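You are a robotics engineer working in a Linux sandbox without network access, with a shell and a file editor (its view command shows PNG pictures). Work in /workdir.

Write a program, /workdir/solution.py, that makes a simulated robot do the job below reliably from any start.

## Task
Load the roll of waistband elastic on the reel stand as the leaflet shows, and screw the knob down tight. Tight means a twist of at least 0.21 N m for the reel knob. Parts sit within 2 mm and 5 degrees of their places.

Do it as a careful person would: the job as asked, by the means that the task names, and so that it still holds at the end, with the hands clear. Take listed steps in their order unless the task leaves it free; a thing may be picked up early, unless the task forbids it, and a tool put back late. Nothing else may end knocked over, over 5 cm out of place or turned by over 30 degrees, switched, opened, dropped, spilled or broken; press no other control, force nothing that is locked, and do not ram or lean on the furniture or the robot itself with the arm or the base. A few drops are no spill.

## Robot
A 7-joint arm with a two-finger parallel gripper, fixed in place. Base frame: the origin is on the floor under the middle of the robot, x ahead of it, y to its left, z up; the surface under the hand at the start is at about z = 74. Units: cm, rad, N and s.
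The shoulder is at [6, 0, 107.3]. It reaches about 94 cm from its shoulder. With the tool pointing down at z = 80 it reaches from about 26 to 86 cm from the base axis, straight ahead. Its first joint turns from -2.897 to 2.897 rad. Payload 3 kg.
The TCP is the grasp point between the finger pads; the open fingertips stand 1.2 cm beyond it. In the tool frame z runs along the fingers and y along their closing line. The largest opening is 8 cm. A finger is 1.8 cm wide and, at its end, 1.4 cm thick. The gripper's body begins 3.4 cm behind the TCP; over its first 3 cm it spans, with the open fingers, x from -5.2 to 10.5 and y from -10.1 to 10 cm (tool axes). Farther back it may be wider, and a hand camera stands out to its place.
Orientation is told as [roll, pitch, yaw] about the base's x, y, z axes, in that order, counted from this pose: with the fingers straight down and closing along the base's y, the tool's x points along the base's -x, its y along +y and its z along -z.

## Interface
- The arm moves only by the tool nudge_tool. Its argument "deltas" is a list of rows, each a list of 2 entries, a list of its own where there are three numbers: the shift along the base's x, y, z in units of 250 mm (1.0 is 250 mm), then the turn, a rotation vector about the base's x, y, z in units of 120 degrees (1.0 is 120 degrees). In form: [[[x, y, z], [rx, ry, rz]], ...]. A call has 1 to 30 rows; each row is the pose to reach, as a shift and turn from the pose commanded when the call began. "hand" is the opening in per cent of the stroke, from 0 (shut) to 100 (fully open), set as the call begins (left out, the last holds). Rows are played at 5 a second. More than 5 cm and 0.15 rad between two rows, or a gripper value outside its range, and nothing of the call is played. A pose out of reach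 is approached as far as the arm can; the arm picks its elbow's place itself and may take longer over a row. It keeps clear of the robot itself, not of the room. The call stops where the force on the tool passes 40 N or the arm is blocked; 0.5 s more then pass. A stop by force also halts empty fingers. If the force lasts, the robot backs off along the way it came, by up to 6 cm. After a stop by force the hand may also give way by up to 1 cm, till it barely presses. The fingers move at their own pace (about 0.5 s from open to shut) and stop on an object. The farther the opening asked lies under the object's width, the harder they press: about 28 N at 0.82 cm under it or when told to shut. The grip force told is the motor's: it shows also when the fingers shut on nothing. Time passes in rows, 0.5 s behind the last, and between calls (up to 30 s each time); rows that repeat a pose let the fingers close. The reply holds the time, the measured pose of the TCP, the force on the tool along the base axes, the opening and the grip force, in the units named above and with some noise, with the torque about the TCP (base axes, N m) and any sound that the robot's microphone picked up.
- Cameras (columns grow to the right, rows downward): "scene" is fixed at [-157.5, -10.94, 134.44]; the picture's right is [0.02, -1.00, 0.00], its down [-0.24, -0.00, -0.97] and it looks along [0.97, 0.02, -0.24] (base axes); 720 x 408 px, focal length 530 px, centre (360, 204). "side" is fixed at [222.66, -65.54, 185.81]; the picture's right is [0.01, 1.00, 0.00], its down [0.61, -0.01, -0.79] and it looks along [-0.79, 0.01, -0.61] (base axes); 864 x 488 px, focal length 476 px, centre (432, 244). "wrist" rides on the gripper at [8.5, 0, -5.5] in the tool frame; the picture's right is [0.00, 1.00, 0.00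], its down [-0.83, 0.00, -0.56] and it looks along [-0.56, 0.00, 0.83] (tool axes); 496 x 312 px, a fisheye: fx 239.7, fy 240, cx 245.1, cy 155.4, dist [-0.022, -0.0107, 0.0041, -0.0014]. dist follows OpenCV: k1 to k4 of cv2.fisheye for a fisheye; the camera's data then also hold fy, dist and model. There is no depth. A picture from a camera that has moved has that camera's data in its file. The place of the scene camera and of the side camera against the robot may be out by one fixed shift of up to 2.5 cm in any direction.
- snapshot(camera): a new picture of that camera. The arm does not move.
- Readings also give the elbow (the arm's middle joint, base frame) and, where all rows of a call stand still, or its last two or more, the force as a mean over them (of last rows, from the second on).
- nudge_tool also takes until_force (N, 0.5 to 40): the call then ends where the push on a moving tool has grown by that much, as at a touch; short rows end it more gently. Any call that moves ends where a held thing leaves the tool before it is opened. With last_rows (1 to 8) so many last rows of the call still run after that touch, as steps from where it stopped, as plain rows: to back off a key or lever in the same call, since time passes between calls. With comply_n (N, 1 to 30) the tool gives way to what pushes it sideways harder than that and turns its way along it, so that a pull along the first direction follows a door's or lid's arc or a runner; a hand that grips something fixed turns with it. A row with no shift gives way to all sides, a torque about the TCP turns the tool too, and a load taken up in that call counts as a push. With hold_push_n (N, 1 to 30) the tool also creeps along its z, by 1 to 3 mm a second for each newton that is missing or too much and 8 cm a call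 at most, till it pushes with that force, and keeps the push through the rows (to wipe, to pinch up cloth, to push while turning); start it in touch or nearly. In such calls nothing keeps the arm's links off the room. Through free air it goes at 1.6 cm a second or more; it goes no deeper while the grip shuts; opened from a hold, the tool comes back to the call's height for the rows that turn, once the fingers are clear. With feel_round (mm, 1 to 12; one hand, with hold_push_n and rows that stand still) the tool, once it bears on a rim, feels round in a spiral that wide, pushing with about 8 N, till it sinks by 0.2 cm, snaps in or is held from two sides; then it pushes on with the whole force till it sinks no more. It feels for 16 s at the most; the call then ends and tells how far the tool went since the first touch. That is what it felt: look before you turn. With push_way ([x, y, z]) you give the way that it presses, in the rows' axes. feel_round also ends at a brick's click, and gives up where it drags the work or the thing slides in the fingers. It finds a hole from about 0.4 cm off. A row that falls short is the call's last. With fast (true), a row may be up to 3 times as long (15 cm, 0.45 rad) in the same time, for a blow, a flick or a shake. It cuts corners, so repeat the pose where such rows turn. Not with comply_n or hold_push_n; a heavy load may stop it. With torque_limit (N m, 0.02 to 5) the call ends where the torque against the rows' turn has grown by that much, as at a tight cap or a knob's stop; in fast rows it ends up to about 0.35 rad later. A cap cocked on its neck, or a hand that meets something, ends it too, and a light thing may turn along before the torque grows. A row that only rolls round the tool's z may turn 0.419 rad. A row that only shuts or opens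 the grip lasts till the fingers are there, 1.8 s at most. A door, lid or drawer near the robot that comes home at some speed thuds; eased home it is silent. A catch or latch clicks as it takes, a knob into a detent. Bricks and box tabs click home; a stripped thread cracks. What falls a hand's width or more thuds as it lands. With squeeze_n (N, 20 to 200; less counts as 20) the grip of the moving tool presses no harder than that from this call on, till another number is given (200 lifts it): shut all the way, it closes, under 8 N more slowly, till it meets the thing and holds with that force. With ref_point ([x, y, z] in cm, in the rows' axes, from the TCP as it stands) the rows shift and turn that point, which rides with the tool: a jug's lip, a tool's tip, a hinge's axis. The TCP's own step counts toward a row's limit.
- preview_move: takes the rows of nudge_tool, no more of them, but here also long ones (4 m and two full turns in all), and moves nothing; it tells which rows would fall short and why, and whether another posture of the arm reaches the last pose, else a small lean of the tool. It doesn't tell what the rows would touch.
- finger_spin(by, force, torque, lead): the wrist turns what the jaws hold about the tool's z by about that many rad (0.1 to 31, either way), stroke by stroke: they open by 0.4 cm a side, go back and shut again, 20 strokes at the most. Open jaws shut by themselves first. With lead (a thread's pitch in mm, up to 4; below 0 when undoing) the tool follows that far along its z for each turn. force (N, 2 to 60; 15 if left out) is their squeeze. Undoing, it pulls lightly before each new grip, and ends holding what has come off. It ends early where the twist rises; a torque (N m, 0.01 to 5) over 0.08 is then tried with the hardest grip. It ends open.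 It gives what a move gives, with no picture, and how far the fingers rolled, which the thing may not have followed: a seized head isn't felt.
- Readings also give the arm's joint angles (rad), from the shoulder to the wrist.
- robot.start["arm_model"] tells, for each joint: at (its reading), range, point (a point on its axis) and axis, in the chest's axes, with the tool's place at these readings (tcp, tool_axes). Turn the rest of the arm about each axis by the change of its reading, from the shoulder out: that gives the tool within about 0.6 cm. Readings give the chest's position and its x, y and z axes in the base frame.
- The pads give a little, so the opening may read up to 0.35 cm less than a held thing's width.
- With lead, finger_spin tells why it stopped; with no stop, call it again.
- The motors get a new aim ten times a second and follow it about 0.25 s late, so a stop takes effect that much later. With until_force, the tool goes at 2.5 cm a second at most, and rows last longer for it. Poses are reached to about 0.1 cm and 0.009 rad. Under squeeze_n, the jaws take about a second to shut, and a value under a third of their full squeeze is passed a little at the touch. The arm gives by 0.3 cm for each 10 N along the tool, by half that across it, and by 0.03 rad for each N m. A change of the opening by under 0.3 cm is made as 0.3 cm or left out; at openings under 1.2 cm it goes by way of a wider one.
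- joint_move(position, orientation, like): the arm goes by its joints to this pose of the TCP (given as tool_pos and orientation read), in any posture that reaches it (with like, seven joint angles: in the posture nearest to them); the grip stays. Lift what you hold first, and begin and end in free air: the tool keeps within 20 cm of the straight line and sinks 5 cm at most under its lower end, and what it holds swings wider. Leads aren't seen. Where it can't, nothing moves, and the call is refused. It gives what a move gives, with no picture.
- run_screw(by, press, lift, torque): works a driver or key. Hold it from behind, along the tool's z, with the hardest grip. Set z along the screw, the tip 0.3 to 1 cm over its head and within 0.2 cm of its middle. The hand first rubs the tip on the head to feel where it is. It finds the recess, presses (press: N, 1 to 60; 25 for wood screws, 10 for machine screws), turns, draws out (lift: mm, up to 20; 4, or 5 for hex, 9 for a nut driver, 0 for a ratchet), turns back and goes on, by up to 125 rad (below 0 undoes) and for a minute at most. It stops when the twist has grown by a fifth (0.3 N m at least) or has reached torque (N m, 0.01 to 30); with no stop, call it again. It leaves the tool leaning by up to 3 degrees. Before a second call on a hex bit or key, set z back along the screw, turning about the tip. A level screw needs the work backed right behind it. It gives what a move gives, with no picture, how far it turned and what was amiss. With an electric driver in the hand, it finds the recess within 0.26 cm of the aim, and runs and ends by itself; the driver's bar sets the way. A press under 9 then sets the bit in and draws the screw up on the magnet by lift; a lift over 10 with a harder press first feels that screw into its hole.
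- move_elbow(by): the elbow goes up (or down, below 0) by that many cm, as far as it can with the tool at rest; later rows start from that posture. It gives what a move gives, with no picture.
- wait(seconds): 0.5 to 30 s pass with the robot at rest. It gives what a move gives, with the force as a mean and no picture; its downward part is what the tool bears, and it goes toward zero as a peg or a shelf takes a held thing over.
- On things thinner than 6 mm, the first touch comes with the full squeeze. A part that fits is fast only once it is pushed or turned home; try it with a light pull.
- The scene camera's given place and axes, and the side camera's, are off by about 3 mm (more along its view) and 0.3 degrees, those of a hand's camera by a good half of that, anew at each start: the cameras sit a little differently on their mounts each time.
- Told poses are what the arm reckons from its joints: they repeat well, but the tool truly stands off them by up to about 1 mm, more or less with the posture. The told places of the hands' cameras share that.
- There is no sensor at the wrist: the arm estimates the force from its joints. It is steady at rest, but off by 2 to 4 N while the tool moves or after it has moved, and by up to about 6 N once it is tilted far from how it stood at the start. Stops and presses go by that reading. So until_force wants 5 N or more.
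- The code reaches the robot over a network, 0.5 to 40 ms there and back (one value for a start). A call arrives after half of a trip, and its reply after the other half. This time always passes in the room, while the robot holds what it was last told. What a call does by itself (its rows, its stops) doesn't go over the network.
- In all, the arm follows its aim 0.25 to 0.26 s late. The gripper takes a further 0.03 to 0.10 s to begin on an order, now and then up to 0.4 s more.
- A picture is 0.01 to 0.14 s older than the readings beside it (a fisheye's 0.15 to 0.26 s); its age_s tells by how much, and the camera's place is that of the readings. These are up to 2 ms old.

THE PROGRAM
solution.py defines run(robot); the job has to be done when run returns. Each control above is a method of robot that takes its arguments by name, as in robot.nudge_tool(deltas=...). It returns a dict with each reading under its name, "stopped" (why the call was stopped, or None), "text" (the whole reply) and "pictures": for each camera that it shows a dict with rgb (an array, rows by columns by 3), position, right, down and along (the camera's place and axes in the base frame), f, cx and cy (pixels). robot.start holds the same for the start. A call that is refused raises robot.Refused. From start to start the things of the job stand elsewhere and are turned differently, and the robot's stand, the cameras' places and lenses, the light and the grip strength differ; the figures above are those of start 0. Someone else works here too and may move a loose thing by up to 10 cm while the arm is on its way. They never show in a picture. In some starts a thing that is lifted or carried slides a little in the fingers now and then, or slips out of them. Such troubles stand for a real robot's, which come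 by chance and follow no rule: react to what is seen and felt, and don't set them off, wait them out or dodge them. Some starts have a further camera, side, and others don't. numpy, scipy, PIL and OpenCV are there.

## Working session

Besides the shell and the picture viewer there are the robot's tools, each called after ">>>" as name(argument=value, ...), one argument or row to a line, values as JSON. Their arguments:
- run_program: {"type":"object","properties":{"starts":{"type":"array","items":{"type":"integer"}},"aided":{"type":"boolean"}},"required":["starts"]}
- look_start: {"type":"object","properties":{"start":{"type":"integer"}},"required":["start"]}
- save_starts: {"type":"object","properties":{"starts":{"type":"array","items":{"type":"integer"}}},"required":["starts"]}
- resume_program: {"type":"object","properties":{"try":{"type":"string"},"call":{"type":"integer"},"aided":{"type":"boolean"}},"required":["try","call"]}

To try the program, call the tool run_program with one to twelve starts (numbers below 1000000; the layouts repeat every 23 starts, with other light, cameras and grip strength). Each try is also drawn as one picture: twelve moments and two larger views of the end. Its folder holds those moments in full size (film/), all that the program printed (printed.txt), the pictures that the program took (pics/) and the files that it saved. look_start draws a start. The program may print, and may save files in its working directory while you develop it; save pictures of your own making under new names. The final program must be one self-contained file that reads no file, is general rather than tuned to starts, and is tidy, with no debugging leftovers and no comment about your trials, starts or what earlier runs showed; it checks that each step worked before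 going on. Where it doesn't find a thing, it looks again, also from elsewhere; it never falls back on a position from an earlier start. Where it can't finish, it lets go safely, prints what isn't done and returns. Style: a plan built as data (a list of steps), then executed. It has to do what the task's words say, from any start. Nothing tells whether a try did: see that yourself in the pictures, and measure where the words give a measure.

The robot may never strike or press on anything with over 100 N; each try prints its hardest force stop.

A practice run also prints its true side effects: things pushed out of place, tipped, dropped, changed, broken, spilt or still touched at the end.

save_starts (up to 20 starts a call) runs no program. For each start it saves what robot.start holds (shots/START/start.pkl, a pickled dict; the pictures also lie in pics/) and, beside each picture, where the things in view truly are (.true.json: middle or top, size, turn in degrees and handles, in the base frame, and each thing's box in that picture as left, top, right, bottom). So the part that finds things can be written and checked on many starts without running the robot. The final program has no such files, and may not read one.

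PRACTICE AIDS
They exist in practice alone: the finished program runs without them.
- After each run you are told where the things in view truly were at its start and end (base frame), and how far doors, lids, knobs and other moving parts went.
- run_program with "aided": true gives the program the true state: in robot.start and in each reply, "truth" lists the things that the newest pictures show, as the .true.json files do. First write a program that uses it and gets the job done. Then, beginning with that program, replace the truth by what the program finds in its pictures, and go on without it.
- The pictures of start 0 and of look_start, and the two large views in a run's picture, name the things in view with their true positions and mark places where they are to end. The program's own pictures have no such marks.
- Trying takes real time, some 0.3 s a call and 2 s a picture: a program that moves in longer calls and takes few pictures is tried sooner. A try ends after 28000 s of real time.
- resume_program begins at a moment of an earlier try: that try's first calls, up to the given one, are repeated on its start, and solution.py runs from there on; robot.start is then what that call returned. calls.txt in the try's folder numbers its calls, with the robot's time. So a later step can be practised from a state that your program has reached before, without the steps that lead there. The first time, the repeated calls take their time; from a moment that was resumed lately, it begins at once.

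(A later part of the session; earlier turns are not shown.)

```bash
cd /workdir/runs; cut -c1-230 010_start46/log.txt | grep -v "^snap" | sed -n 1,150p | sed -e 's/  */ /g'
```

```text
 TRUE reel stand [23.8, 65.2, 78.4] tilt 0 yaw -11.0 [74.0, 82.8] 
 TRUE lower flange [-2.0, 56.4, 76.1] tilt 0 yaw -128.0 [74.8, 77.4] 
 TRUE reel core [38.5, 61.3, 76.0] tilt 0 yaw 166.0 [74.8, 77.3] 
 TRUE elastic roll [40.8, 73.5, 76.0] tilt 0 yaw -87.0 [74.8, 77.3] 
 TRUE upper flange [4.5, 75.5, 75.8] tilt 0 yaw 0.0 [74.8, 76.9] 
 TRUE reel knob [47.0, 63.2, 75.8] tilt 0 yaw -144.0 [74.8, 76.9] 
 TRUE elastic board [44.8, 67.7, 74.4] tilt 0 yaw 5.0 [74.0, 74.8] 
3.0 travel<survey<<module> 12 {'hand': 100} [37.21, 37.72, 112.01] [-0.001, -0.003, 0.88] F [-1.4, -2.8, -0.8] Mz -0.23 gap 8.0 
 fit reel stand sight 1 [23.72 64.48 74.39] tilt [ 0.97 -2.05] q 1.00 moved [-0.05 -0.25 -0.01] err [-0.01 -0.88 0.39]
 fit reel stand sight 1 [42.84 67.62 74.44] tilt [ 0.4 -0.27] q 0.27 moved [-0.44 0.64 0.04] err [19.07 2.4 0.44]
 fit reel stand sight 1 [ 6.53 87.89 74.39] tilt [-0.52 0.32] q 0.24 moved [-0.99 -0.09 -0.01] err [-17.31 22.72 0.39]
 fit reel stand sight 1 [46.37 57.5 74.35] tilt [ 0.42 -0.45] q 0.23 moved [-0.4 -0.74 -0.05] err [22.61 -7.74 0.35]
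 fit lower flange sight 1 [-2.34 56.56 74.71] tilt [1.16 0.14] q 1.00 moved [ 0.49 -0.16 0.31] err [-0.31 0.16 -0.09]
 fit reel core sight 1 [38.36 61.46 74.23] tilt [0.1 0.49] q 1.00 moved [-0.07 0.34 -0.17] err [-0.14 0.17 -0.57]
 fit elastic roll sight 1 [40.81 74.19 74.08] tilt [0.26 1.36] q 0.58 moved [ 0.3 0.81 -0.32] err [ 0.02 0.72 -0.72]
 fit elastic roll sight 1 [ 9.03 86.44 74.33] tilt [-0.1 1.12] q 0.39 moved [-0.48 0.82 -0.07] err [-31.78 12.97 -0.47]
 fit elastic roll sight 1 [-7.34 65.67 74.33] tilt [-0.04 0.4 ] q 0.15 moved [-0.1 -0.21 -0.07] err [-48.14 -7.82 -0.47]
 fit elastic roll sight 1 [30.3 87.45 74.52] tilt [0.04 0.46] q 0.45 moved [0.04 1.08 0.12] err [-10.5 13.96 -0.28]
 fit upper flange sight 1 [ 4.3 75.62 74.53] tilt [ 0.67 -1.12] q 0.99 moved [ 0.13 -0.1 0.13] err [-0.19 0.1 -0.28]
 fit upper flange sight 1 [17.55 87.69 74.36] tilt [-1.54 0.66] q 0.46 moved [-0.61 0.97 -0.04] err [13.03 12.2 -0.44]
 fit reel knob sight 1 [47.07 63.38 74.06] tilt [0.47 0.44] q 1.00 moved [ 0.17 0.52 -0.34] err [ 0.08 0.19 -0.74]
6.7 travel<survey<<module> 9 {'hand': 100} [18.97, 47.2, 112.01] [0.0, 0.004, 1.304] F [1.1, -0.7, 1.8] Mz -0.06 gap 8.0 
 fit reel stand sight 1 [23.49 64.49 74.27] tilt [-0.12 -1.69] q 1.00 moved [-0.14 0. -0.13] err [-0.31 -0.84 0.26]
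 fit reel stand sight 1 [45.86 57.41 74.44] tilt [ 0.22 -0.44] q 0.30 moved [-0.77 -0.82 0.04] err [22.08 -7.82 0.44]
 fit reel stand sight 1 [-47.61 65.58 74.47] tilt [-0.31 -0.3 ] q 0.51 moved [0. 1.09 0.07] err [-71.44 0.36 0.47]
 fit lower flange sight 1 [-2.3 56.31 74.66] tilt [0.75 0.05] q 0.99 moved [ 0.18 -0.06 0.26] err [-0.29 -0.09 -0.14]
 fit reel core sight 1 [38.62 61.22 74.1 ] tilt [0.62 0.43] q 1.00 moved [ 0.26 0.14 -0.3 ] err [ 0.14 -0.07 -0.7 ]
 fit elastic roll sight 1 [41.02 73.58 74.24] tilt [0.98 1.02] q 0.59 moved [ 0.61 0.35 -0.16] err [ 0.24 0.1 -0.56]
 fit elastic roll sight 1 [57.06 18.76 74.45] tilt [-0.04 -0.11] q 0.20 moved [-0.1 -1.21 0.05] err [ 16.26 -54.74 -0.35]
 fit elastic roll sight 1 [ 9.45 85.09 74.37] tilt [0.04 0.04] q 0.39 moved [ 0.04 -0.14 -0.03] err [-31.35 11.59 -0.43]
 fit elastic roll sight 1 [17.4 72.81 74.38] tilt [-0.23 0.1 ] q 0.24 moved [ 0.49 -0.42 -0.02] err [-23.41 -0.69 -0.42]
 fit upper flange sight 1 [ 4.39 75.33 74.58] tilt [ 0.62 -1. ] q 0.97 moved [-0.13 -0.04 0.18] err [-0.1 -0.19 -0.22]
 fit upper flange sight 1 [19.66 86.31 74.42] tilt [0.04 0.48] q 0.32 moved [0.14 0.45 0.02] err [15.16 10.82 -0.38]
 fit reel knob sight 1 [47.31 63.09 74.04] tilt [0.28 0.38] q 1.00 moved [ 0.27 0.24 -0.36] err [ 0.32 -0.1 -0.76]
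 fit reel knob sight 1 [40.75 74.72 74.51] tilt [-0.35 -0.32] q 0.56 moved [-1.04 -0.39 0.11] err [-6.25 11.51 -0.29]
PRINT Done: look over the table.
11.5 travel<go_over<close_look 14 {'hand': 100} [-2.4, 56.58, 86.78] [-0.004, -0.004, 1.717] F [0.3, -1.5, 2.2] Mz 0.04 gap 8.0 
 TRUE flange board [4.5, 67.5, 74.4] tilt 0 yaw 0.0 [74.0, 74.8] 
 fit lower flange sight 1 [-2.17 56.17 74.88] tilt [-0.16 -0. ] q 1.00 moved [ 0.09 -0.04 0.48] err [-0.17 -0.23 0.08]
13.5 travel<calibrate<<module> 7 {} [-2.32, 56.54, 86.78] [-0.003, 0.4, 1.719] F [-2.0, -1.1, 0.4] Mz 0.11 gap 8.0 
17.1 travel<calibrate<<module> 15 {} [-2.34, 56.57, 86.8] [0.001, 0.0, 2.819] F [0.8, -0.1, -0.3] Mz -0.01 gap 8.0 
22.9 travel<calibrate<<module> 26 {} [-2.3, 56.59, 86.76] [-0.002, -0.002, 0.614] F [-2.0, 0.7, -0.3] Mz 0.0 gap 8.0 
 fit lower flange calibrate 1 [-2.17 56.17 74.88] tilt [-0.17 0.01] q 1.00 moved [-0. -0. 0.] err [-0.17 -0.23 0.08]
 fit lower flange calibrate 1 [-2.19 56.25 74.91] tilt [-0.1 -0.2] q 1.00 moved [-0.02 0.08 0.03] err [-0.19 -0.15 0.11]
 fit lower flange calibrate 1 [-2.01 56.25 74.89] tilt [-0.15 -0.17] q 1.00 moved [0.15 0.08 0.01] err [-0.02 -0.16 0.09]
 fit lower flange calibrate 1 [-2.28 56.32 74.88] tilt [0.24 0.15] q 1.00 moved [-0.12 0.15 0. ] err [-0.28 -0.08 0.08]
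PRINT Done: check the hand camera.
27.1 travel<go_over<close_look 18 {'hand': 100} [23.5, 64.51, 88.79] [-0.002, 0.005, 1.305] F [-1.4, -0.9, -0.7] Mz -0.01 gap 8.0 
 TRUE leaflet [24.5, 94.5, 87.3] tilt 0 yaw 0.0 [74.0, 100.5] 
 fit reel stand sight 1 [23.62 65.13 73.97] tilt [-0.05 -0.28] q 1.00 moved [ 0.01 0.15 -0.03] err [-0.19 -0.1 -0.03]
 fit reel stand sight 1 [45.21 62.02 74.26] tilt [1.02 0.19] q 0.29 moved [-1.4 -0.2 0.26] err [21.49 -3.17 0.25]
PRINT Done: measure the stand.
30.2 travel<go_over<close_look 12 {'hand': 100} [-2.17, 56.2, 86.82] [-0.004, -0.002, 1.716] F [0.9, -0.4, 0.6] Mz 0.01 gap 8.0 
 fit lower flange sight 1 [-2.11 56.34 74.77] tilt [-0.13 0.1 ] q 1.00 moved [0.01 0.04 0.37] err [-0.11 -0.06 -0.03]
 fit elastic roll sight 1 [-8.1 65.31 73.88] tilt [2.18 4.3 ] q 0.15 moved [ 0.29 0.18 -0.52] err [-48.85 -8.09 -0.92]
 fit elastic roll sight 1 [-8.45 70.26 74.3 ] tilt [-0.13 -0.05] q 0.16 moved [ 0.18 -1.37 -0.1 ] err [-49.25 -3.24 -0.5 ]
 fit elastic roll sight 1 [-21.69 63.45 74.41] tilt [0.49 0.03] q 0.13 moved [-0.05 -0.18 0.01] err [-62.48 -10.05 -0.39]
 fit elastic roll sight 1 [16.49 51.07 74.41] tilt [-1.12 0.06] q 0.08 moved [0.38 0.19 0.01] err [-24.33 -22.43 -0.39]
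 fit upper flange sight 1 [ 4.74 75.36 74.65] tilt [-0.34 -0.86] q 0.92 moved [-0.14 0.05 0.25] err [ 0.24 -0.16 -0.15]
 fit reel knob sight 1 [23.43 64.8 74.69] tilt [0.03 0.23] q 0.54 moved [0.22 0.27 0.29] err [-23.57 1.6 -0.11]
 fit reel knob sight 1 [19.01 59.38 74.47] tilt [-0.2 -0.01] q 0.27 moved [0.3 0.86 0.07] err [-27.99 -3.82 -0.33]
 fit reel knob sight 1 [15.5 59.13 74.35] tilt [0.09 0.07] q 0.25 moved [-0.97 -0.89 -0.05] err [-31.5 -4.07 -0.45]
 fit reel knob sight 1 [20.59 58.47 74.34] tilt [ 0.24 -0.14] q 0.30 moved [-0.62 0.7 -0.06] err [-26.4 -4.73 -0.46]
32.8 travel<pick<mount 5 {'hand': 52.5} [-2.12, 56.39, 81.67] [-0.004, 0.002, 1.715] F [0.0, -1.0, 1.1] Mz 0.02 gap 4.19 
 fit lower flange confirm 1 [-2.13 56.37 74.79] tilt [-0.01 0. ] q 0.98 moved [-0.02 0.03 0.02] err [-0.13 -0.03 -0.01]
 fit lower flange confirm 2 [-2.12 56.36 74.78] tilt [-0.01 0.1 ] q 0.99 moved [-0.01 0.02 0.02] err [-0.12 -0.04 -0.02]
35.6 creep<pick<mount 11 {'until_force': 7} [-2.15, 56.42, 77.21] [-0.004, 0.002, 1.715] F [2.2, 1.3, 1.4] Mz 0.07 gap 4.19 
 TRUE spindle board [-4.5, 54.0, 36.0] tilt 0 yaw 0.0 [34.5, 37.5] 
 fit lower flange confirm 1 [-2.13 56.38 74.78] tilt [0.04 0.15] q 0.89 moved [-0.01 0.02 -0. ] err [-0.13 -0.02 -0.02]
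 fit lower flange confirm 3 [-2.12 56.37 74.78] tilt [0.03 0.16] q 0.96 moved [-0. 0.01 -0. ] err [-0.12 -0.02 -0.02]
36.9 creep<pick<mount 3 {'until_force': 7} [-2.15, 56.42, 77.21] [-0.004, 0.002, 1.715] F [2.3, 1.3, 1.4] Mz 0.08 gap 4.19 
38.2 shut<pick<mount 3 {'hand': 0} [-2.15, 56.42, 77.21] [-0.004, 0.004, 1.715] F [2.1, 1.1, 1.4] Mz 0.06 gap 2.62 
43.4 carry<bring_over_stand<mount 23 {} [23.62, 65.2, 86.2] [-0.005, 0.001, 1.311] F [-1.4, -1.7, 1.3] Mz 0.01 gap 2.62 
 TRUE lower flange [23.7, 65.2, 85.1] tilt 0 yaw -152.0 [83.8, 86.4] in hand [-0.02 -0.07 1.1 ]
 fit lower flange <genexpr> 1 [23.54 65.17 83.78] tilt [-0.18 -0.11] q 0.96 moved [-0.08 0.02 0. ] err [-0.17 -0.03 -0.02]
 fit lower flange <genexpr> 1 [23.54 65.17 83.78] tilt [-0.18 -0.11] q 0.96 moved [-0.08 0.02 0. ] err [-0.17 -0.03 -0.02]
 fit reel stand track_stand 1 [23.6 65.16 73.97] tilt [0. 0.01] q 1.00 moved [-0.02 0.03 0. ] err [-0.2 -0.04 -0.03]
44.6 carry<line_up<thread_on 3 {} [23.63, 65.18, 85.69] [-0.005, 0.003, 1.311] F [-0.9, -0.7, 1.1] Mz 0.08 gap 2.62 
 TRUE lower flange [23.7, 65.1, 84.6] tilt 0 yaw -152.0 [83.3, 85.9] in hand [ 0.06 -0.08 1.09]
 fit lower flange <genexpr> 1 [23.56 65.15 83.28] tilt [-0.14 0.08] q 0.96 moved [ 0.02 -0. 0.01] err [-0.14 0.05 -0.02]
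 fit lower flange <genexpr> 1 [23.56 65.15 83.28] tilt [-0.14 0.08] q 0.96 moved [ 0.02 -0. 0.01] err [-0.14 0.05 -0.02]
 fit reel stand track_stand 1 [23.61 65.14 73.97] tilt [-0. 0.] q 1.00 moved [ 0.01 -0.02 0. ] err [-0.19 -0.06 -0.03]
49.7 creep<lower<thread_on 22 {'until_force': 7} [23.66, 65.21, 79.71] [-0.005, 0.001, 1.311] F [-0.7, -0.6, 0.4] Mz 0.1 gap 2.62 
 TRUE lower flange [23.7, 65.2, 78.6] tilt 0 yaw -152.0 [77.3, 79.9] in hand [-0. -0.04 1.11]
 fit lower flange <genexpr> 1 [23.58 65.18 77.28] tilt [-0.17 -0.09] q 0.96 moved [-0.02 -0. -0.02] err [-0.13 -0.02 -0.02]
 fit lower flange <genexpr> 1 [23.58 65.18 77.28] tilt [-0.17 -0.09] q 0.96 moved [-0.02 -0. -0.02] err [-0.13 -0.02 -0.02]
50.7 open_to<let_go<mount 1 {'hand': 47.75} [23.66, 65.21, 79.71] [-0.005, 0.001, 1.311] F [-1.2, -0.5, 0.8] Mz 0.1 gap 3.82 
 TRUE lower flange [23.7, 65.2, 78.3] tilt 0 yaw -151.0 [77.0, 79.6] 
53.0 let_go<mount<<module> 9 {} [23.66, 65.16, 88.81] [-0.005, 0.001, 1.311] F [-1.2, -0.5, -0.4] Mz -0.18 gap 3.82 
54.2 travel<go_over<is_home 3 {'hand': 100} [23.58, 65.17, 88.81] [-0.005, 0.001, 1.311] F [-1.1, -0.4, -0.3] Mz -0.15 gap 8.0 
 fit lower flange is_home 1 [23.56 65.13 76.94] tilt [ 0.02 -0.07] q 0.99 moved [-0.04 -0. -0.03] err [-0.14 -0.07 -0.06]
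PRINT Done: put the lower flange on the spindle.
56.4 travel<go_over<close_look 8 {'hand': 100} [38.6, 61.19, 86.8] [0.002, 0.004, 1.082] F [-0.2, 1.1, -0.8] Mz -0.05 gap 8.0 
 fit reel core sight 1 [38.33 61.28 74.73] tilt [0.19 0.16] q 0.96 moved [-0.28 -0.1 0.33] err [-0.17 -0.01 -0.07]
 fit elastic roll sight 1 [40.76 73.58 74.58] tilt [-0.05 -0.06] q 0.79 moved [-0.02 0.25 0.18] err [-0.04 0.08 -0.22]
 fit elastic roll sight 1 [31.07 59.64 74.16] tilt [0.67 0.49] q 0.21 moved [ 1.28 -0.94 -0.24] err [ -9.72 -13.85 -0.64]
 fit elastic roll sight 1 [27.46 77.8 74.42] tilt [-0.11 -0.02] q 0.19 moved [-0.58 0.47 0.02] err [-13.34 4.3 -0.38]
 fit elastic roll sight 1 [37.54 78.33 74.59] tilt [-0.37 -0.96] q 0.32 moved [ 0.51 -0.5 0.19] err [-3.27 4.81 -0.21]
 fit reel knob sight 1 [47.07 63.23 74.52] tilt [0.14 0.08] q 0.95 moved [0.01 0.08 0.12] err [ 0.08 0.03 -0.28]
 fit reel knob sight 1 [38.74 62.1 74.46] tilt [0.02 0.2 ] q 0.40 moved [0.18 0.45 0.06] err [-8.26 -1.1 -0.34]
 fit reel knob sight 1 [41.4 76.62 73.96] tilt [-0.1 1.02] q 0.53 moved [ 0.09 0.72 -0.44] err [-5.6 13.44 -0.84]
 fit reel knob sight 1 [28.52 59.02 74.42] tilt [-0.06 -0.01] q 0.22 moved [ 0.7 -0.63 0.02] err [-18.48 -4.18 -0.38]
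58.7 travel<pick<mount 5 {'hand': 80.0} [38.32, 61.29, 81.42] [0.0, 0.004, 1.082] F [-1.0, -1.7, 1.0] Mz -0.01 gap 6.4 
 fit reel core confirm 1 [38.36 61.28 74.74] tilt [0.22 0.16] q 0.96 moved [ 0.03 -0. 0.01] err [-0.14 -0.02 -0.06]
 fit reel core confirm 2 [38.35 61.27 74.75] tilt [0.1 0.31] q 0.96 moved [ 0.02 -0.01 0.02] err [-0.15 -0.02 -0.05]
61.6 creep<pick<mount 11 {'until_force': 7} [38.33, 61.31, 76.98] [0.0, 0.004, 1.082] F [0.0, 0.0, 0.0] Mz 0.06 gap 6.4 
 fit reel core confirm 1 [38.36 61.28 74.76] tilt [0.31 0.21] q 0.98 moved [0.02 0.01 0.02] err [-0.13 -0.02 -0.04]
 fit reel core confirm 3 [38.34 61.25 74.78] tilt [0.34 0.43] q 0.96 moved [-0.01 -0.02 0.03] err [-0.15 -0.04 -0.02]
63.0 creep<pick<mount 3 {'until_force': 7} [38.32, 61.31, 76.98] [0.0, 0.004, 1.082] F [-0.2, -0.1, 0.1] Mz 0.06 gap 6.4 
64.3 shut<pick<mount 3 {'hand': 0} [38.32, 61.31, 76.98] [0.0, 0.004, 1.082] F [-0.1, -0.1, 0.3] Mz 0.05 gap 4.78 
68.2 carry<bring_over_stand<mount 17 {} [23.62, 65.17, 86.0] [-0.003, -0.003, 1.302] F [1.0, -1.6, -0.1] Mz -0.14 gap 4.78 
 TRUE reel core [23.7, 65.2, 85.1] tilt 1 yaw 179.0 [83.8, 86.4] in hand [-0.05 -0.07 0.9 ]
 fit reel core <genexpr> 1 [23.6 65.21 83.82] tilt [-0.48 -0.31] q 0.96 moved [-0.02 0.07 0.02] err [-0.11 0.01 -0.03]
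 fit reel core <genexpr> 1 [23.6 65.21 83.82] tilt [-0.47 -0.3 ] q 0.96 moved [-0.02 0.07 0.02] err [-0.11 0.01 -0.03]
 fit lower flange track_stand 1 [23.6 65.15 76.97] tilt [0.01 0. ] q 0.97 moved [-0. 0.01 -0. ] err [-0.1 -0.05 -0.03]
69.7 carry<line_up<thread_on 4 {} [23.63, 65.12, 82.23] [0.002, 0.002, 1.304] F [-0.5, -0.1, 0.9] Mz 0.07 gap 4.78 
 TRUE reel core [23.7, 65.1, 81.3] tilt 0 yaw 179.0 [80.1, 82.6] in hand [-0. -0.07 0.93]
 fit reel core <genexpr> 1 [23.6 65.14 80.07] tilt [-0.07 0.29] q 0.93 moved [ 0. -0.02 0.02] err [-0.1 0.04 -0.03]
 fit reel core <genexpr> 1 [23.6 65.14 80.07] tilt [-0.06 0.29] q 0.93 moved [ 0. -0.02 0.02] err [-0.1 0.04 -0.03]
 fit lower flange track_stand 1 [23.6 65.18 76.97] tilt [ 0. -0.] q 1.00 moved [ 0. 0.04 -0.01] err [-0.1 -0.02 -0.03]
72.4 creep<lower<thread_on 10 {'until_force': 7} [23.64, 65.11, 79.68] [0.002, 0.002, 1.304] F [0.8, -0.9, 2.0] Mz 0.17 gap 4.78 
 TRUE reel core [23.7, 65.1, 78.8] tilt 0 yaw 179.0 [77.5, 80.0] in hand [-0.01 -0.06 0.88]
 fit reel core <genexpr> 1 [23.58 65.1 77.52] tilt [0.01 0.25] q 0.93 moved [-0.03 -0.02 -0. ] err [-0.12 0.01 0.02]
 fit reel core <genexpr> 1 [23.58 65.1 77.52] tilt [0.01 0.25] q 0.93 moved [-0.03 -0.02 -0. ] err [-0.12 0.01 0.02]
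73.5 open_to<let_go<mount 1 {'hand': 74.75} [23.64, 65.11, 79.69] [0.002, 0.002, 1.304] F [0.8, -0.6, 2.1] Mz 0.17 gap 5.98 
 TRUE reel core [23.7, 65.2, 78.5] tilt 0 yaw 179.0 [77.3, 79.8] 
75.9 let_go<mount<<module> 9 {} [23.66, 65.13, 88.86] [0.002, 0.002, 1.304] F [-0.7, 0.2, -1.8] Mz -0.2 gap 5.98 
77.0 travel<go_over<is_home 3 {'hand': 100} [23.65, 65.19, 88.75] [0.002, 0.002, 1.304] F [-1.1, 0.4, -0.3] Mz -0.05 gap 7.98 
 fit reel core is_home 1 [23.57 65.06 77.35] tilt [-0.47 4.13] q 0.87 moved [-0.03 -0.13 0.08] err [-0.14 -0.05 0.05]
PRINT Trying again: the reel core is not home.
77.8 open_to<free_hand<mount 1 {'hand': 100.0} [23.65, 65.19, 88.75] [0.002, 0.002, 1.304] F [-1.0, 0.5, -0.4] Mz -0.04 gap 7.98 
79.2 free_hand<mount<<module> 4 {} [23.63, 65.2, 92.8] [0.002, 0.002, 1.304] F [1.3, 0.6, 0.0] Mz -0.01 gap 7.98 
80.5 travel<go_over<close_look 4 {'hand': 100} [23.63, 65.11, 89.15] [0.002, 0.002, 1.304] F [-0.1, 0.3, 1.2] Mz 0.08 gap 7.98 
 fit reel core sight 1 [23.54 65.11 77.28] tilt [2.41 3.56] q 0.84 moved [-0.26 -0.88 2.88] err [-0.1 -0.01 -0.02]
 fit reel core sight 1 [23.9 69.94 74.03] tilt [ 1.83 -5.4 ] q 0.27 moved [-0.65 0.45 -0.37] err [ 0.24 4.62 -3.28]
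 fit elastic roll sight 1 [40.75 73.43 74.58] tilt [0.29 0.13] q 0.63 moved [0.41 0.29 0.18] err [-0.04 -0.06 -0.22]
 fit elastic roll sight 1 [ 4.74 82.92 74.23] tilt [0.16 0.39] q 0.25 moved [-0.86 -1.22 -0.17] err [-36.05 9.43 -0.57]
 fit elastic roll sight 1 [31.13 87.49 74.43] tilt [0.07 0.45] q 0.31 moved [1.28 1.1 0.03] err [-9.67 14. -0.37]
 fit elastic roll sight 1 [-4.07 71.68 74.31] tilt [-0.38 -0.26] q 0.16 moved [ 1.33 -0.72 -0.09] err [-44.88 -1.83 -0.49]
 fit upper flange sight 1 [ 4.48 75.52 74.71] tilt [ 1.16 -0.25] q 0.97 moved [ 0.28 -0.27 0.31] err [ 0. 0.01 -0.09]
 fit upper flange sight 1 [18.19 90.76 74.21] tilt [-1.62 1.73] q 0.58 moved [-0.51 1.47 -0.19] err [13.66 15.29 -0.59]
 fit reel knob sight 1 [47.19 63.11 74.43] tilt [ 0.1 -0.02] q 0.98 moved [0.21 0.09 0.03] err [ 0.19 -0.09 -0.37]
 fit reel knob sight 1 [42.77 73.91 74.48] tilt [-0.06 -0.83] q 0.76 moved [ 0.03 -0.11 0.08] err [-4.23 10.69 -0.32]
 fit reel knob sight 1 [23.99 66.79 75.32] tilt [ 0.22 -0.05] q 0.73 moved [-0.74 -0.48 0.92] err [-23.01 3.59 0.52]
83.4 travel<pick<mount 7 {'hand': 80.0} [23.82, 65.59, 83.96] [0.003, 0.073, 1.045] F [-0.5, -0.2, 1.0] Mz 0.05 gap 6.38 
 fit reel core confirm 1 [23.54 65.08 77.33] tilt [2.47 3.03] q 0.83 moved [ 0. -0.03 0.05] err [-0.1 -0.05 0.03]
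 fit reel core confirm 2 [23.54 65.08 77.34] tilt [2.35 3.29] q 0.85 moved [-0. -0.03 0.06] err [-0.11 -0.05 0.04]
86.4 creep<pick<mount 11 {'until_force': 7} [23.59, 65.26, 79.55] [0.003, 0.073, 1.045] F [-0.6, -1.5, 1.4] Mz 0.06 gap 6.38 
 fit reel core confirm 1 [23.56 65.16 77.27] tilt [0.46 0.69] q 0.89 moved [ 0.02 0.07 -0.07] err [-0.13 -0.03 -0.03]
 fit reel core confirm 3 [23.58 65.16 77.28] tilt [-0.11 0.04] q 0.90 moved [ 0.04 0.08 -0.06] err [-0.12 -0.04 -0.02]
```

```bash
cd /workdir && ls && wc -l src/*.py dev/*.py && cat src/a_sight.py
```

```text
dev
mk.sh
pics
runs
shots
solution.py
src
start0
tab.py
  254 src/a_sight.py
  125 src/b_arm.py
  484 src/c_job.py
   43 dev/base.py
   41 dev/bundle.py
   52 dev/colours.py
   18 dev/det.py
   36 dev/ev.py
   28 dev/geo.py
   53 dev/hook.py
   62 dev/meas.py
   12 dev/sheet.py
 1208 total
"""Load the roll of elastic on the reel stand and screw the knob down tight.

All parts are round, so each is found in the wrist camera's pictures by its colour and then
measured by fitting its circular edges. Units are cm, rad and N, in the robot's base frame.
"""
from dataclasses import dataclass

import cv2
import numpy as np
from scipy.ndimage import gaussian_filter1d
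from scipy.optimize import least_squares
from scipy.spatial.transform import Rotation

UP = np.array([0.0, 0.0, 1.0])
TABLE = 74.0


# ---------------------------------------------------------------- the parts

@dataclass(frozen=True)
class Circle:
    """A round edge of a part: the 'far' or 'near' half of its outline, 'all' round, or a 'hole'."""
    radius: float
    height: float
    side: str
    colour: str = ''


@dataclass(frozen=True)
class Part:
    """A round part. Heights count from its foot."""
    name: str
    colour: str
    radius: float
    height: float
    face: float          # height of the disc that shows from above
    bore: float          # radius of the middle that does not show its colour
    circles: tuple


STAND = Part('reel stand', 'slate', 7.2, 8.8, 1.3, 0.0, (Circle(7.16, 1.3, 'all'),))
LOWER = Part('lower flange', 'blue', 7.0, 2.6, 0.3, 0.0, (Circle(6.98, 0.29, 'all'),))
CORE = Part('reel core', 'red', 2.5, 2.5, 1.6, 1.2,
            (Circle(2.46, 2.43, 'far'), Circle(2.5, 0.15, 'near'), Circle(1.44, 2.4, 'hole')))
ROLL = Part('elastic roll', 'white', 5.5, 2.5, 2.4, 2.8,
            (Circle(5.48, 2.45, 'far'), Circle(5.5, 1.05, 'near', 'purple'), Circle(2.83, 2.45, 'hole')))
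UPPER = Part('upper flange', 'yellow', 7.0, 2.1, 0.3, 0.0, (Circle(6.98, 0.29, 'all'),))
KNOB = Part('reel knob', 'black', 1.55, 2.1, 1.4, 0.0,
            (Circle(1.52, 1.92, 'far'), Circle(1.55, 0.9, 'near'), Circle(0.8, 0.0, 'near')))
PARTS = (STAND, LOWER, CORE, ROLL, UPPER, KNOB)


@dataclass
class Spot:
    """Where a part is: the middle of its foot, its axis, and how well the picture agreed."""
    foot: np.ndarray
    axis: np.ndarray
    quality: float = 0.0

    def at(self, height):
        return self.foot + height * self.axis

    def spokes(self, count):
        first = unit(np.cross(self.axis, [0.6, 0.8, 0.01]))
        angles = np.arange(count)[:, None] * 2 * np.pi / count
        return np.cos(angles) * first + np.sin(angles) * np.cross(self.axis, first)


def unit(vectors):
    return vectors / np.maximum(np.linalg.norm(vectors, axis=-1, keepdims=True), 1e-9)


def turn(vector):
    return Rotation.from_rotvec(vector).as_matrix()


def ramp(value, zero, one):
    return np.clip((value - zero) / (one - zero), 0, 1)


# ---------------------------------------------------------------- seeing

class View:
    """One wrist picture: its fisheye camera, its colours, and which pixels are not hidden."""

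    def __init__(self, picture, tcp, tool, gap):
        self.image = np.asarray(picture['rgb'], np.float32)
        self.origin = np.array(picture['position'], float)
        self.axes = np.array([picture['right'], picture['down'], picture['along']], float)
        self.focal = np.array([picture['f'], picture.get('fy', picture['f'])])
        self.centre = np.array([picture['cx'], picture['cy']])
        self.warp = np.r_[np.array(picture['dist'])[::-1], 1.0]
        rows, columns = np.indices(self.image.shape[:2])
        self.clear = (np.hypot(columns - self.centre[0], rows - self.centre[1]) < 1.05 * self.focal[0]).astype(np.uint8)
        self.clear[:3] = self.clear[-3:] = self.clear[:, :3] = self.clear[:, -3:] = 0
        palm = np.array([[2.6, y, -3.2] for y in np.linspace(-12, 12, 25)])
        outline = self.project(tcp + palm @ tool.T)
        self.clear[rows > np.interp(columns, outline[:, 0], outline[:, 1])] = 0
        for side in (-1, 1):
            corners = [[x * half, side * (gap / 2 + y), z] for x in (-1, 1) for half, y, z in
                       ((0.7, 0.0, 1.1), (0.7, 1.3, 1.1), (0.9, 0.0, -0.7), (1.1, 0.9, -3.2), (1.1, 2.6, -3.2))]
            self.hide(tcp + np.array(corners) @ tool.T)
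        self.colours = self.colour_maps()

    def colour_maps(self):
        """For each colour, how much each pixel looks like it, from 0 to 1."""
        smooth = cv2.GaussianBlur(self.image, (0, 0), 0.8)
        logs = np.log(smooth + 8)
        red, blue = logs[..., 0] - logs[..., 1], logs[..., 2] - logs[..., 1]
        light = smooth.max(axis=2)
        light /= max(np.percentile(light[self.clear > 0], 85), 1.0)
        return {
            'blue': ramp(blue, 0.09, 0.2),
            'yellow': ramp(-blue - 1.3 * np.maximum(red, 0), 0.2, 0.35),
            'red': ramp(red + 0.5 * blue, 0.1, 0.22),
            'purple': ramp(np.minimum(red, blue), -0.08, 0.15),
            'slate': ramp(light, 0.88, 0.66) * ramp(blue - red, -0.2, -0.04) * ramp(blue, 0.2, 0.1),
            'black': ramp(light, 0.55, 0.33) * ramp(np.hypot(red, blue), 0.9, 0.6),
            'white': ramp(light, 0.4, 0.55) * ramp(red, -0.04, 0.0) * ramp(red - blue, 0.42, 0.28)
                     * ramp(blue, 0.15, 0.05),
            'ground': ramp(light, 0.35, 0.55) * np.maximum(ramp(red, 0.0, -0.04), ramp(blue, -0.16, -0.26)),
        }

    def project(self, points):
        local = (points - self.origin) @ self.axes.T
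        off_axis = np.maximum(np.hypot(local[..., 0], local[..., 1]), 1e-9)
        angle = np.arctan2(off_axis, local[..., 2])
        spread = angle * np.polyval(self.warp, angle ** 2)
        return local[..., :2] * (spread / off_axis)[..., None] * self.focal + self.centre

    def hide(self, points):
        """Leave out the pixels that the hull of these points covers."""
        hull = cv2.convexHull(self.project(points).round().astype(np.int32))
        cv2.fillConvexPoly(self.clear, hull, 0)
        cv2.polylines(self.clear, [hull], True, 0, 5)

    def hide_part(self, part, spot):
        wall = (0.0, part.height) if part.bore else (0.0, part.face)
        self.hide(np.vstack([spot.at(height) + part.radius * spot.spokes(48) for height in wall]))

    @staticmethod
    def sample(layer, pixels):
        pixels = pixels.astype(np.float32)
        return cv2.remap(layer, pixels[..., 0], pixels[..., 1], cv2.INTER_LINEAR)

    def shows(self, pixels):
        return self.sample(self.clear.astype(np.float32), np.atleast_3d(pixels.T).T).reshape(pixels.shape[:-1]) > 0.99


def edge_points(view, part, spot, reach):
    """Search across each circle of the part, up to reach cm, for where its edge really is."""
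    found = []
    for circle in part.circles:
        radius, height, side = circle.radius, circle.height, circle.side
        spokes = spot.spokes(96 if radius > 3 else 48 if radius > 1 else 24)
        points = spot.at(height) + radius * spokes
        facing = np.sum(unit(view.origin - points) * spokes, axis=1)
        pixels = view.project(points)
        keep = view.shows(pixels) & {'far': facing < -0.05, 'near': facing > 0.15}.get(side, True)
        for other in part.circles:
            if side == other.side == 'near' and other is not circle:
                rays, middle = points - view.origin, spot.at(other.height) - view.origin
                crossings = rays * (middle @ spot.axis / (rays @ spot.axis))[:, None]
                keep &= np.linalg.norm(crossings - middle, axis=1) > other.radius + 0.05
        if not keep.any():
            continue
        spokes, points, pixels = spokes[keep], points[keep], pixels[keep]
        along = unit(view.project(points + 0.01 * np.cross(spot.axis, spokes)) - pixels)
        across = np.c_[along[:, 1], -along[:, 0]]
        across *= np.sign(np.sum((view.project(points + 0.01 * spokes) - pixels) * across, axis=1))[:, None]
        across *= -1 if side == 'hole' else 1
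        span = max(2.0, reach * view.focal[0] / np.linalg.norm(view.origin - spot.at(height)))
        steps = np.arange(-span - 2.5, span + 2.51, 0.25)
        lines = pixels[:, None] + steps[:, None] * across[:, None]
        profile = np.mean([view.sample(view.image, lines + k * along[:, None]) for k in (-1, 0, 1)], axis=0)
        slope = np.linalg.norm(gaussian_filter1d(profile, 2.5, axis=1, order=1), axis=2)[:, 10:-10]
        colour = view.sample(view.colours[circle.colour or part.colour], lines)
        fall = np.clip(colour[:, :-20] - colour[:, 20:], 0, 1)
        peak = (slope >= np.roll(slope, 1, axis=1)) & (slope >= np.roll(slope, -1, axis=1))
        peak[:, [0, -1]] = False
        merit = np.sqrt(slope) * (0.1 + fall) * peak * view.shows(lines)[:, 10:-10]
        best = np.clip(merit.argmax(axis=1), 1, slope.shape[1] - 2)
        each = np.arange(len(best))
        before, top, after = (slope[each, best + k] for k in (-1, 0, 1))
        offset = steps[best + 10] + 0.125 * np.clip((before - after) / np.minimum(before - 2 * top + after, -1e-6), -2, 2)
        weight = (merit[each, best] > 0) * ramp(top, 0.2, 1.0)
        if side != 'hole':
            weight = weight * (0.2 + 0.8 * ramp(fall[each, best], 0.0, 0.4))
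        found.append((view, height, radius * spokes, pixels + offset[:, None] * across, across, weight, span))
    return found


def measure(views, part, guess, reach=1.0, sway=(2.0, 1.0, 0.1)):
    """Fit the part's circles to the pictures. sway: how far off the guess may be (across, up, tilt)."""
    spot, pivot = guess, part.face
    trust = 1 / np.array([sway[0], sway[0], sway[1], sway[2], sway[2]])
    start = np.r_[guess.at(pivot), 0.0, 0.0]
    tilts = guess.spokes(4)[:2]
    state = start
    for share in (1.0, 0.6, 0.3, 0.15, 0.0, 0.0):
        edges = [edge for view in views for edge in edge_points(view, part, spot, share * reach)]
        weights = np.concatenate([edge[5] for edge in edges] or [[]])
        if weights.sum() < 6:
            return Spot(guess.foot, guess.axis, 0.0)
        undo = turn(state[3:] @ tilts).T
        blur = max(0.4, 0.15 * max(edge[6] for edge in edges))

        def misses(x):
            rotation = turn(x[3:] @ tilts)
            middle = [x[:3] + (height - pivot) * (rotation @ guess.axis) for _, height, *_ in edges]
            return np.concatenate([np.sum((view.project(centre + arms @ (rotation @ undo).T) - pixels) * across, axis=1)
                                   for centre, (view, _, arms, pixels, across, *_) in zip(middle, edges)])

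        def costs(x):
            miss = misses(x) / blur
            return np.r_[np.sign(miss) * np.sqrt(np.log1p(miss ** 2) * weights * 16 / len(miss)), (x - start) * trust]

        state = start + least_squares(lambda step: costs(start + step), state - start, method='lm', max_nfev=120).x
        axis = turn(state[3:] @ tilts) @ guess.axis
        spot = Spot(state[:3] - pivot * axis, axis)
    spot.quality = float(np.sum(weights * ramp(np.abs(misses(state)), 1.5, 0.8)) / max(len(weights), 20))
    return spot


def candidates(view, part, base, count=4, cell=0.25):
    """Places in the view where a disc of the part's size and colour lies, if its foot is at height base."""
    depth = view.origin[2] - base - part.face
    middle = view.origin[:2] + 0.7 * depth * unit(view.axes[2, :2])
    steps = np.arange(-1.8 * depth, 1.8 * depth, cell)
    x, y = np.meshgrid(middle[0] + steps, middle[1] + steps, indexing='ij')
    pixels = view.project(np.stack([x, y, np.full_like(x, base + part.face)], axis=-1))
    seen = (view.shows(pixels) & (np.hypot(x - view.origin[0], y - view.origin[1]) < 1.9 * depth)).astype(np.float32)
    colour = view.sample(view.colours[part.colour], pixels).astype(np.float32)
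    ground = view.sample(view.colours['ground'], pixels).astype(np.float32)
    half = np.arange(-int((part.radius + 2.5) / cell), int((part.radius + 2.5) / cell) + 1) * cell
    distance = np.hypot(*np.meshgrid(half, half))

    def mean(layer, zone):
        kernel = (zone / zone.sum()).astype(np.float32)
        share = cv2.filter2D(seen, -1, kernel, borderType=cv2.BORDER_CONSTANT)
        total = cv2.filter2D(layer * seen, -1, kernel, borderType=cv2.BORDER_CONSTANT)
        return total / np.maximum(share, 0.05), share

    inside, share = mean(colour, (distance < part.radius - 0.2) & (distance >= part.bore))
    around = (distance > part.radius + 0.5) & (distance < part.radius + 2.5)
    score = (inside - mean(colour, around)[0]) * ramp(share, 0.2, 0.6) * (0.5 + 0.5 * mean(ground, around)[0])
    places = []
    for _ in range(count):
        best = np.unravel_index(score.argmax(), score.shape)
        if score[best] < 0.15:
            break
        places.append((float(score[best]), Spot(np.array([x[best], y[best], base]), UP)))
        score[np.hypot(x - x[best], y - y[best]) < part.radius + 1] = 0
    return places
```

```bash
cd /workdir && cat src/b_arm.py
```

```text
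# ---------------------------------------------------------------- moving

SHOULDER = np.array([6.0, 0.0, 107.3])
DOWN = np.diag([-1.0, 1.0, -1.0])       # the tool's axes with the fingers straight down


@dataclass
class Pose:
    """The TCP and the tool's axes, as columns."""
    point: np.ndarray
    axes: np.ndarray

    def shifted(self, by):
        return Pose(self.point + by, self.axes)

    def drawn_back(self, distance):
        return self.shifted(-distance * self.axes[:, 2])

    def at_height(self, z):
        return self.shifted((z - self.point[2]) * UP)

    def to_base(self, spot):
        return Spot(self.point + self.axes @ spot.foot, self.axes @ spot.axis)

    def to_tool(self, spot):
        return Spot((spot.foot - self.point) @ self.axes, spot.axis @ self.axes)

    def in_reach(self, spare=0.8):
        """The wrist lies 21 cm behind and 8.8 cm beside the TCP, at most 71.9 cm from the shoulder."""
        arm = self.point - SHOULDER
        along = arm @ self.axes[:, 2]
        return np.hypot(along - 21.0, np.sqrt(arm @ arm - along ** 2) - 8.8) < 71.9 - spare


def bearing(point):
    """Direction and level distance of a point from the shoulder."""
    x, y = point[:2] - SHOULDER[:2]
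    return np.arctan2(y, x), np.hypot(x, y)


def point_at(direction, distance, z):
    return np.array([SHOULDER[0] + distance * np.cos(direction), SHOULDER[1] + distance * np.sin(direction), z])


def posed(point, spin=0.0, lean=0.0):
    """Fingers down, camera toward the robot; then spun about the fingers and leaned outward."""
    return Pose(point, turn(bearing(point)[0] * UP) @ turn([0, -lean, 0]) @ turn(spin * UP) @ DOWN)


def path(start, end, pace, eased):
    """Poses from start to end, round the shoulder, so that the wrist never passes its stop."""
    ends = []
    for pose in (start, end):
        twist = Rotation.from_matrix(posed(pose.point).axes.T @ pose.axes).as_rotvec()
        ends.append(np.r_[bearing(pose.point), pose.point[2], twist])
    change = ends[1] - ends[0]
    length = np.linalg.norm([change[0] * max(ends[0][1], ends[1][1]), change[1], change[2]])
    angle = abs(change[0]) + np.linalg.norm(change[3:])
    count = int(np.ceil(max(length / pace, angle / 0.095, 1)))
    poses = []
    for share in np.arange(1, count + 1) / count:
        state = ends[0] + change * (share * share * (3 - 2 * share) if eased else share)
        point = point_at(*state[:3])
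        poses.append(Pose(point, posed(point).axes @ turn(state[3:])))
    return poses


class Arm:
    """The robot's controls, in poses."""

    def __init__(self, robot):
        self.robot = robot
        self.reading = robot.start
        self.aim = self.pose
        self.camera_error = np.zeros(3)

    @property
    def pose(self):
        axes = Rotation.from_euler('xyz', self.reading['orientation']).as_matrix() @ DOWN
        return Pose(np.array(self.reading['tool_pos'], float), axes)

    @property
    def gap(self):
        return self.reading['finger_gap']

    def play(self, poses, **options):
        """One call through these poses. True if it got to the last."""
        rows = [[list((pose.point - self.aim.point) / 25.0),
                 list(Rotation.from_matrix(pose.axes @ self.aim.axes.T).as_rotvec() / np.radians(120))]
                for pose in poses]
        self.reading = self.robot.nudge_tool(deltas=rows, **options)
        arrived = not self.reading['stopped'] and np.linalg.norm(self.pose.point - poses[-1].point) < 0.8
        self.aim = poses[-1] if arrived and 'hold_push_n' not in options else self.pose
        return arrived

    def move(self, *goals, pace=3.0, rest=2, eased=True, **options):
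        """Go through the goals and stand still for some rows. True if it got there."""
        poses = [pose for ends in zip((self.aim,) + goals, goals) for pose in path(*ends, pace, eased)]
        poses += [goals[-1]] * rest
        return all(self.play(poses[first:first + 30], **options) for first in range(0, len(poses), 30))

    def creep(self, goal, pace=0.3, rest=1):
        """Go slowly and stop at a touch."""
        return self.move(goal, pace=pace, rest=rest, eased=False, until_force=7)

    def open_to(self, width):
        self.play([self.aim], hand=min(width / 8.0, 1.0) * 100)

    def shut(self):
        self.play([self.aim] * 3, hand=0)

    def feel_for_hole(self, push):
        self.play([self.aim] * 3, hold_push_n=push, feel_round=4)

    def screw(self, angle, torque, pitch):
        self.reading = self.robot.finger_spin(by=angle, force=15, torque=torque, lead=pitch)
        self.aim = self.pose

    def look(self):
        picture = dict(self.robot.snapshot(camera='wrist')['pictures']['wrist'])
        axes = np.array([picture['right'], picture['down'], picture['along']])
        picture['position'] = picture['position'] + self.camera_error @ axes
        return View(picture, self.pose.point, self.pose.axes, self.gap)
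```

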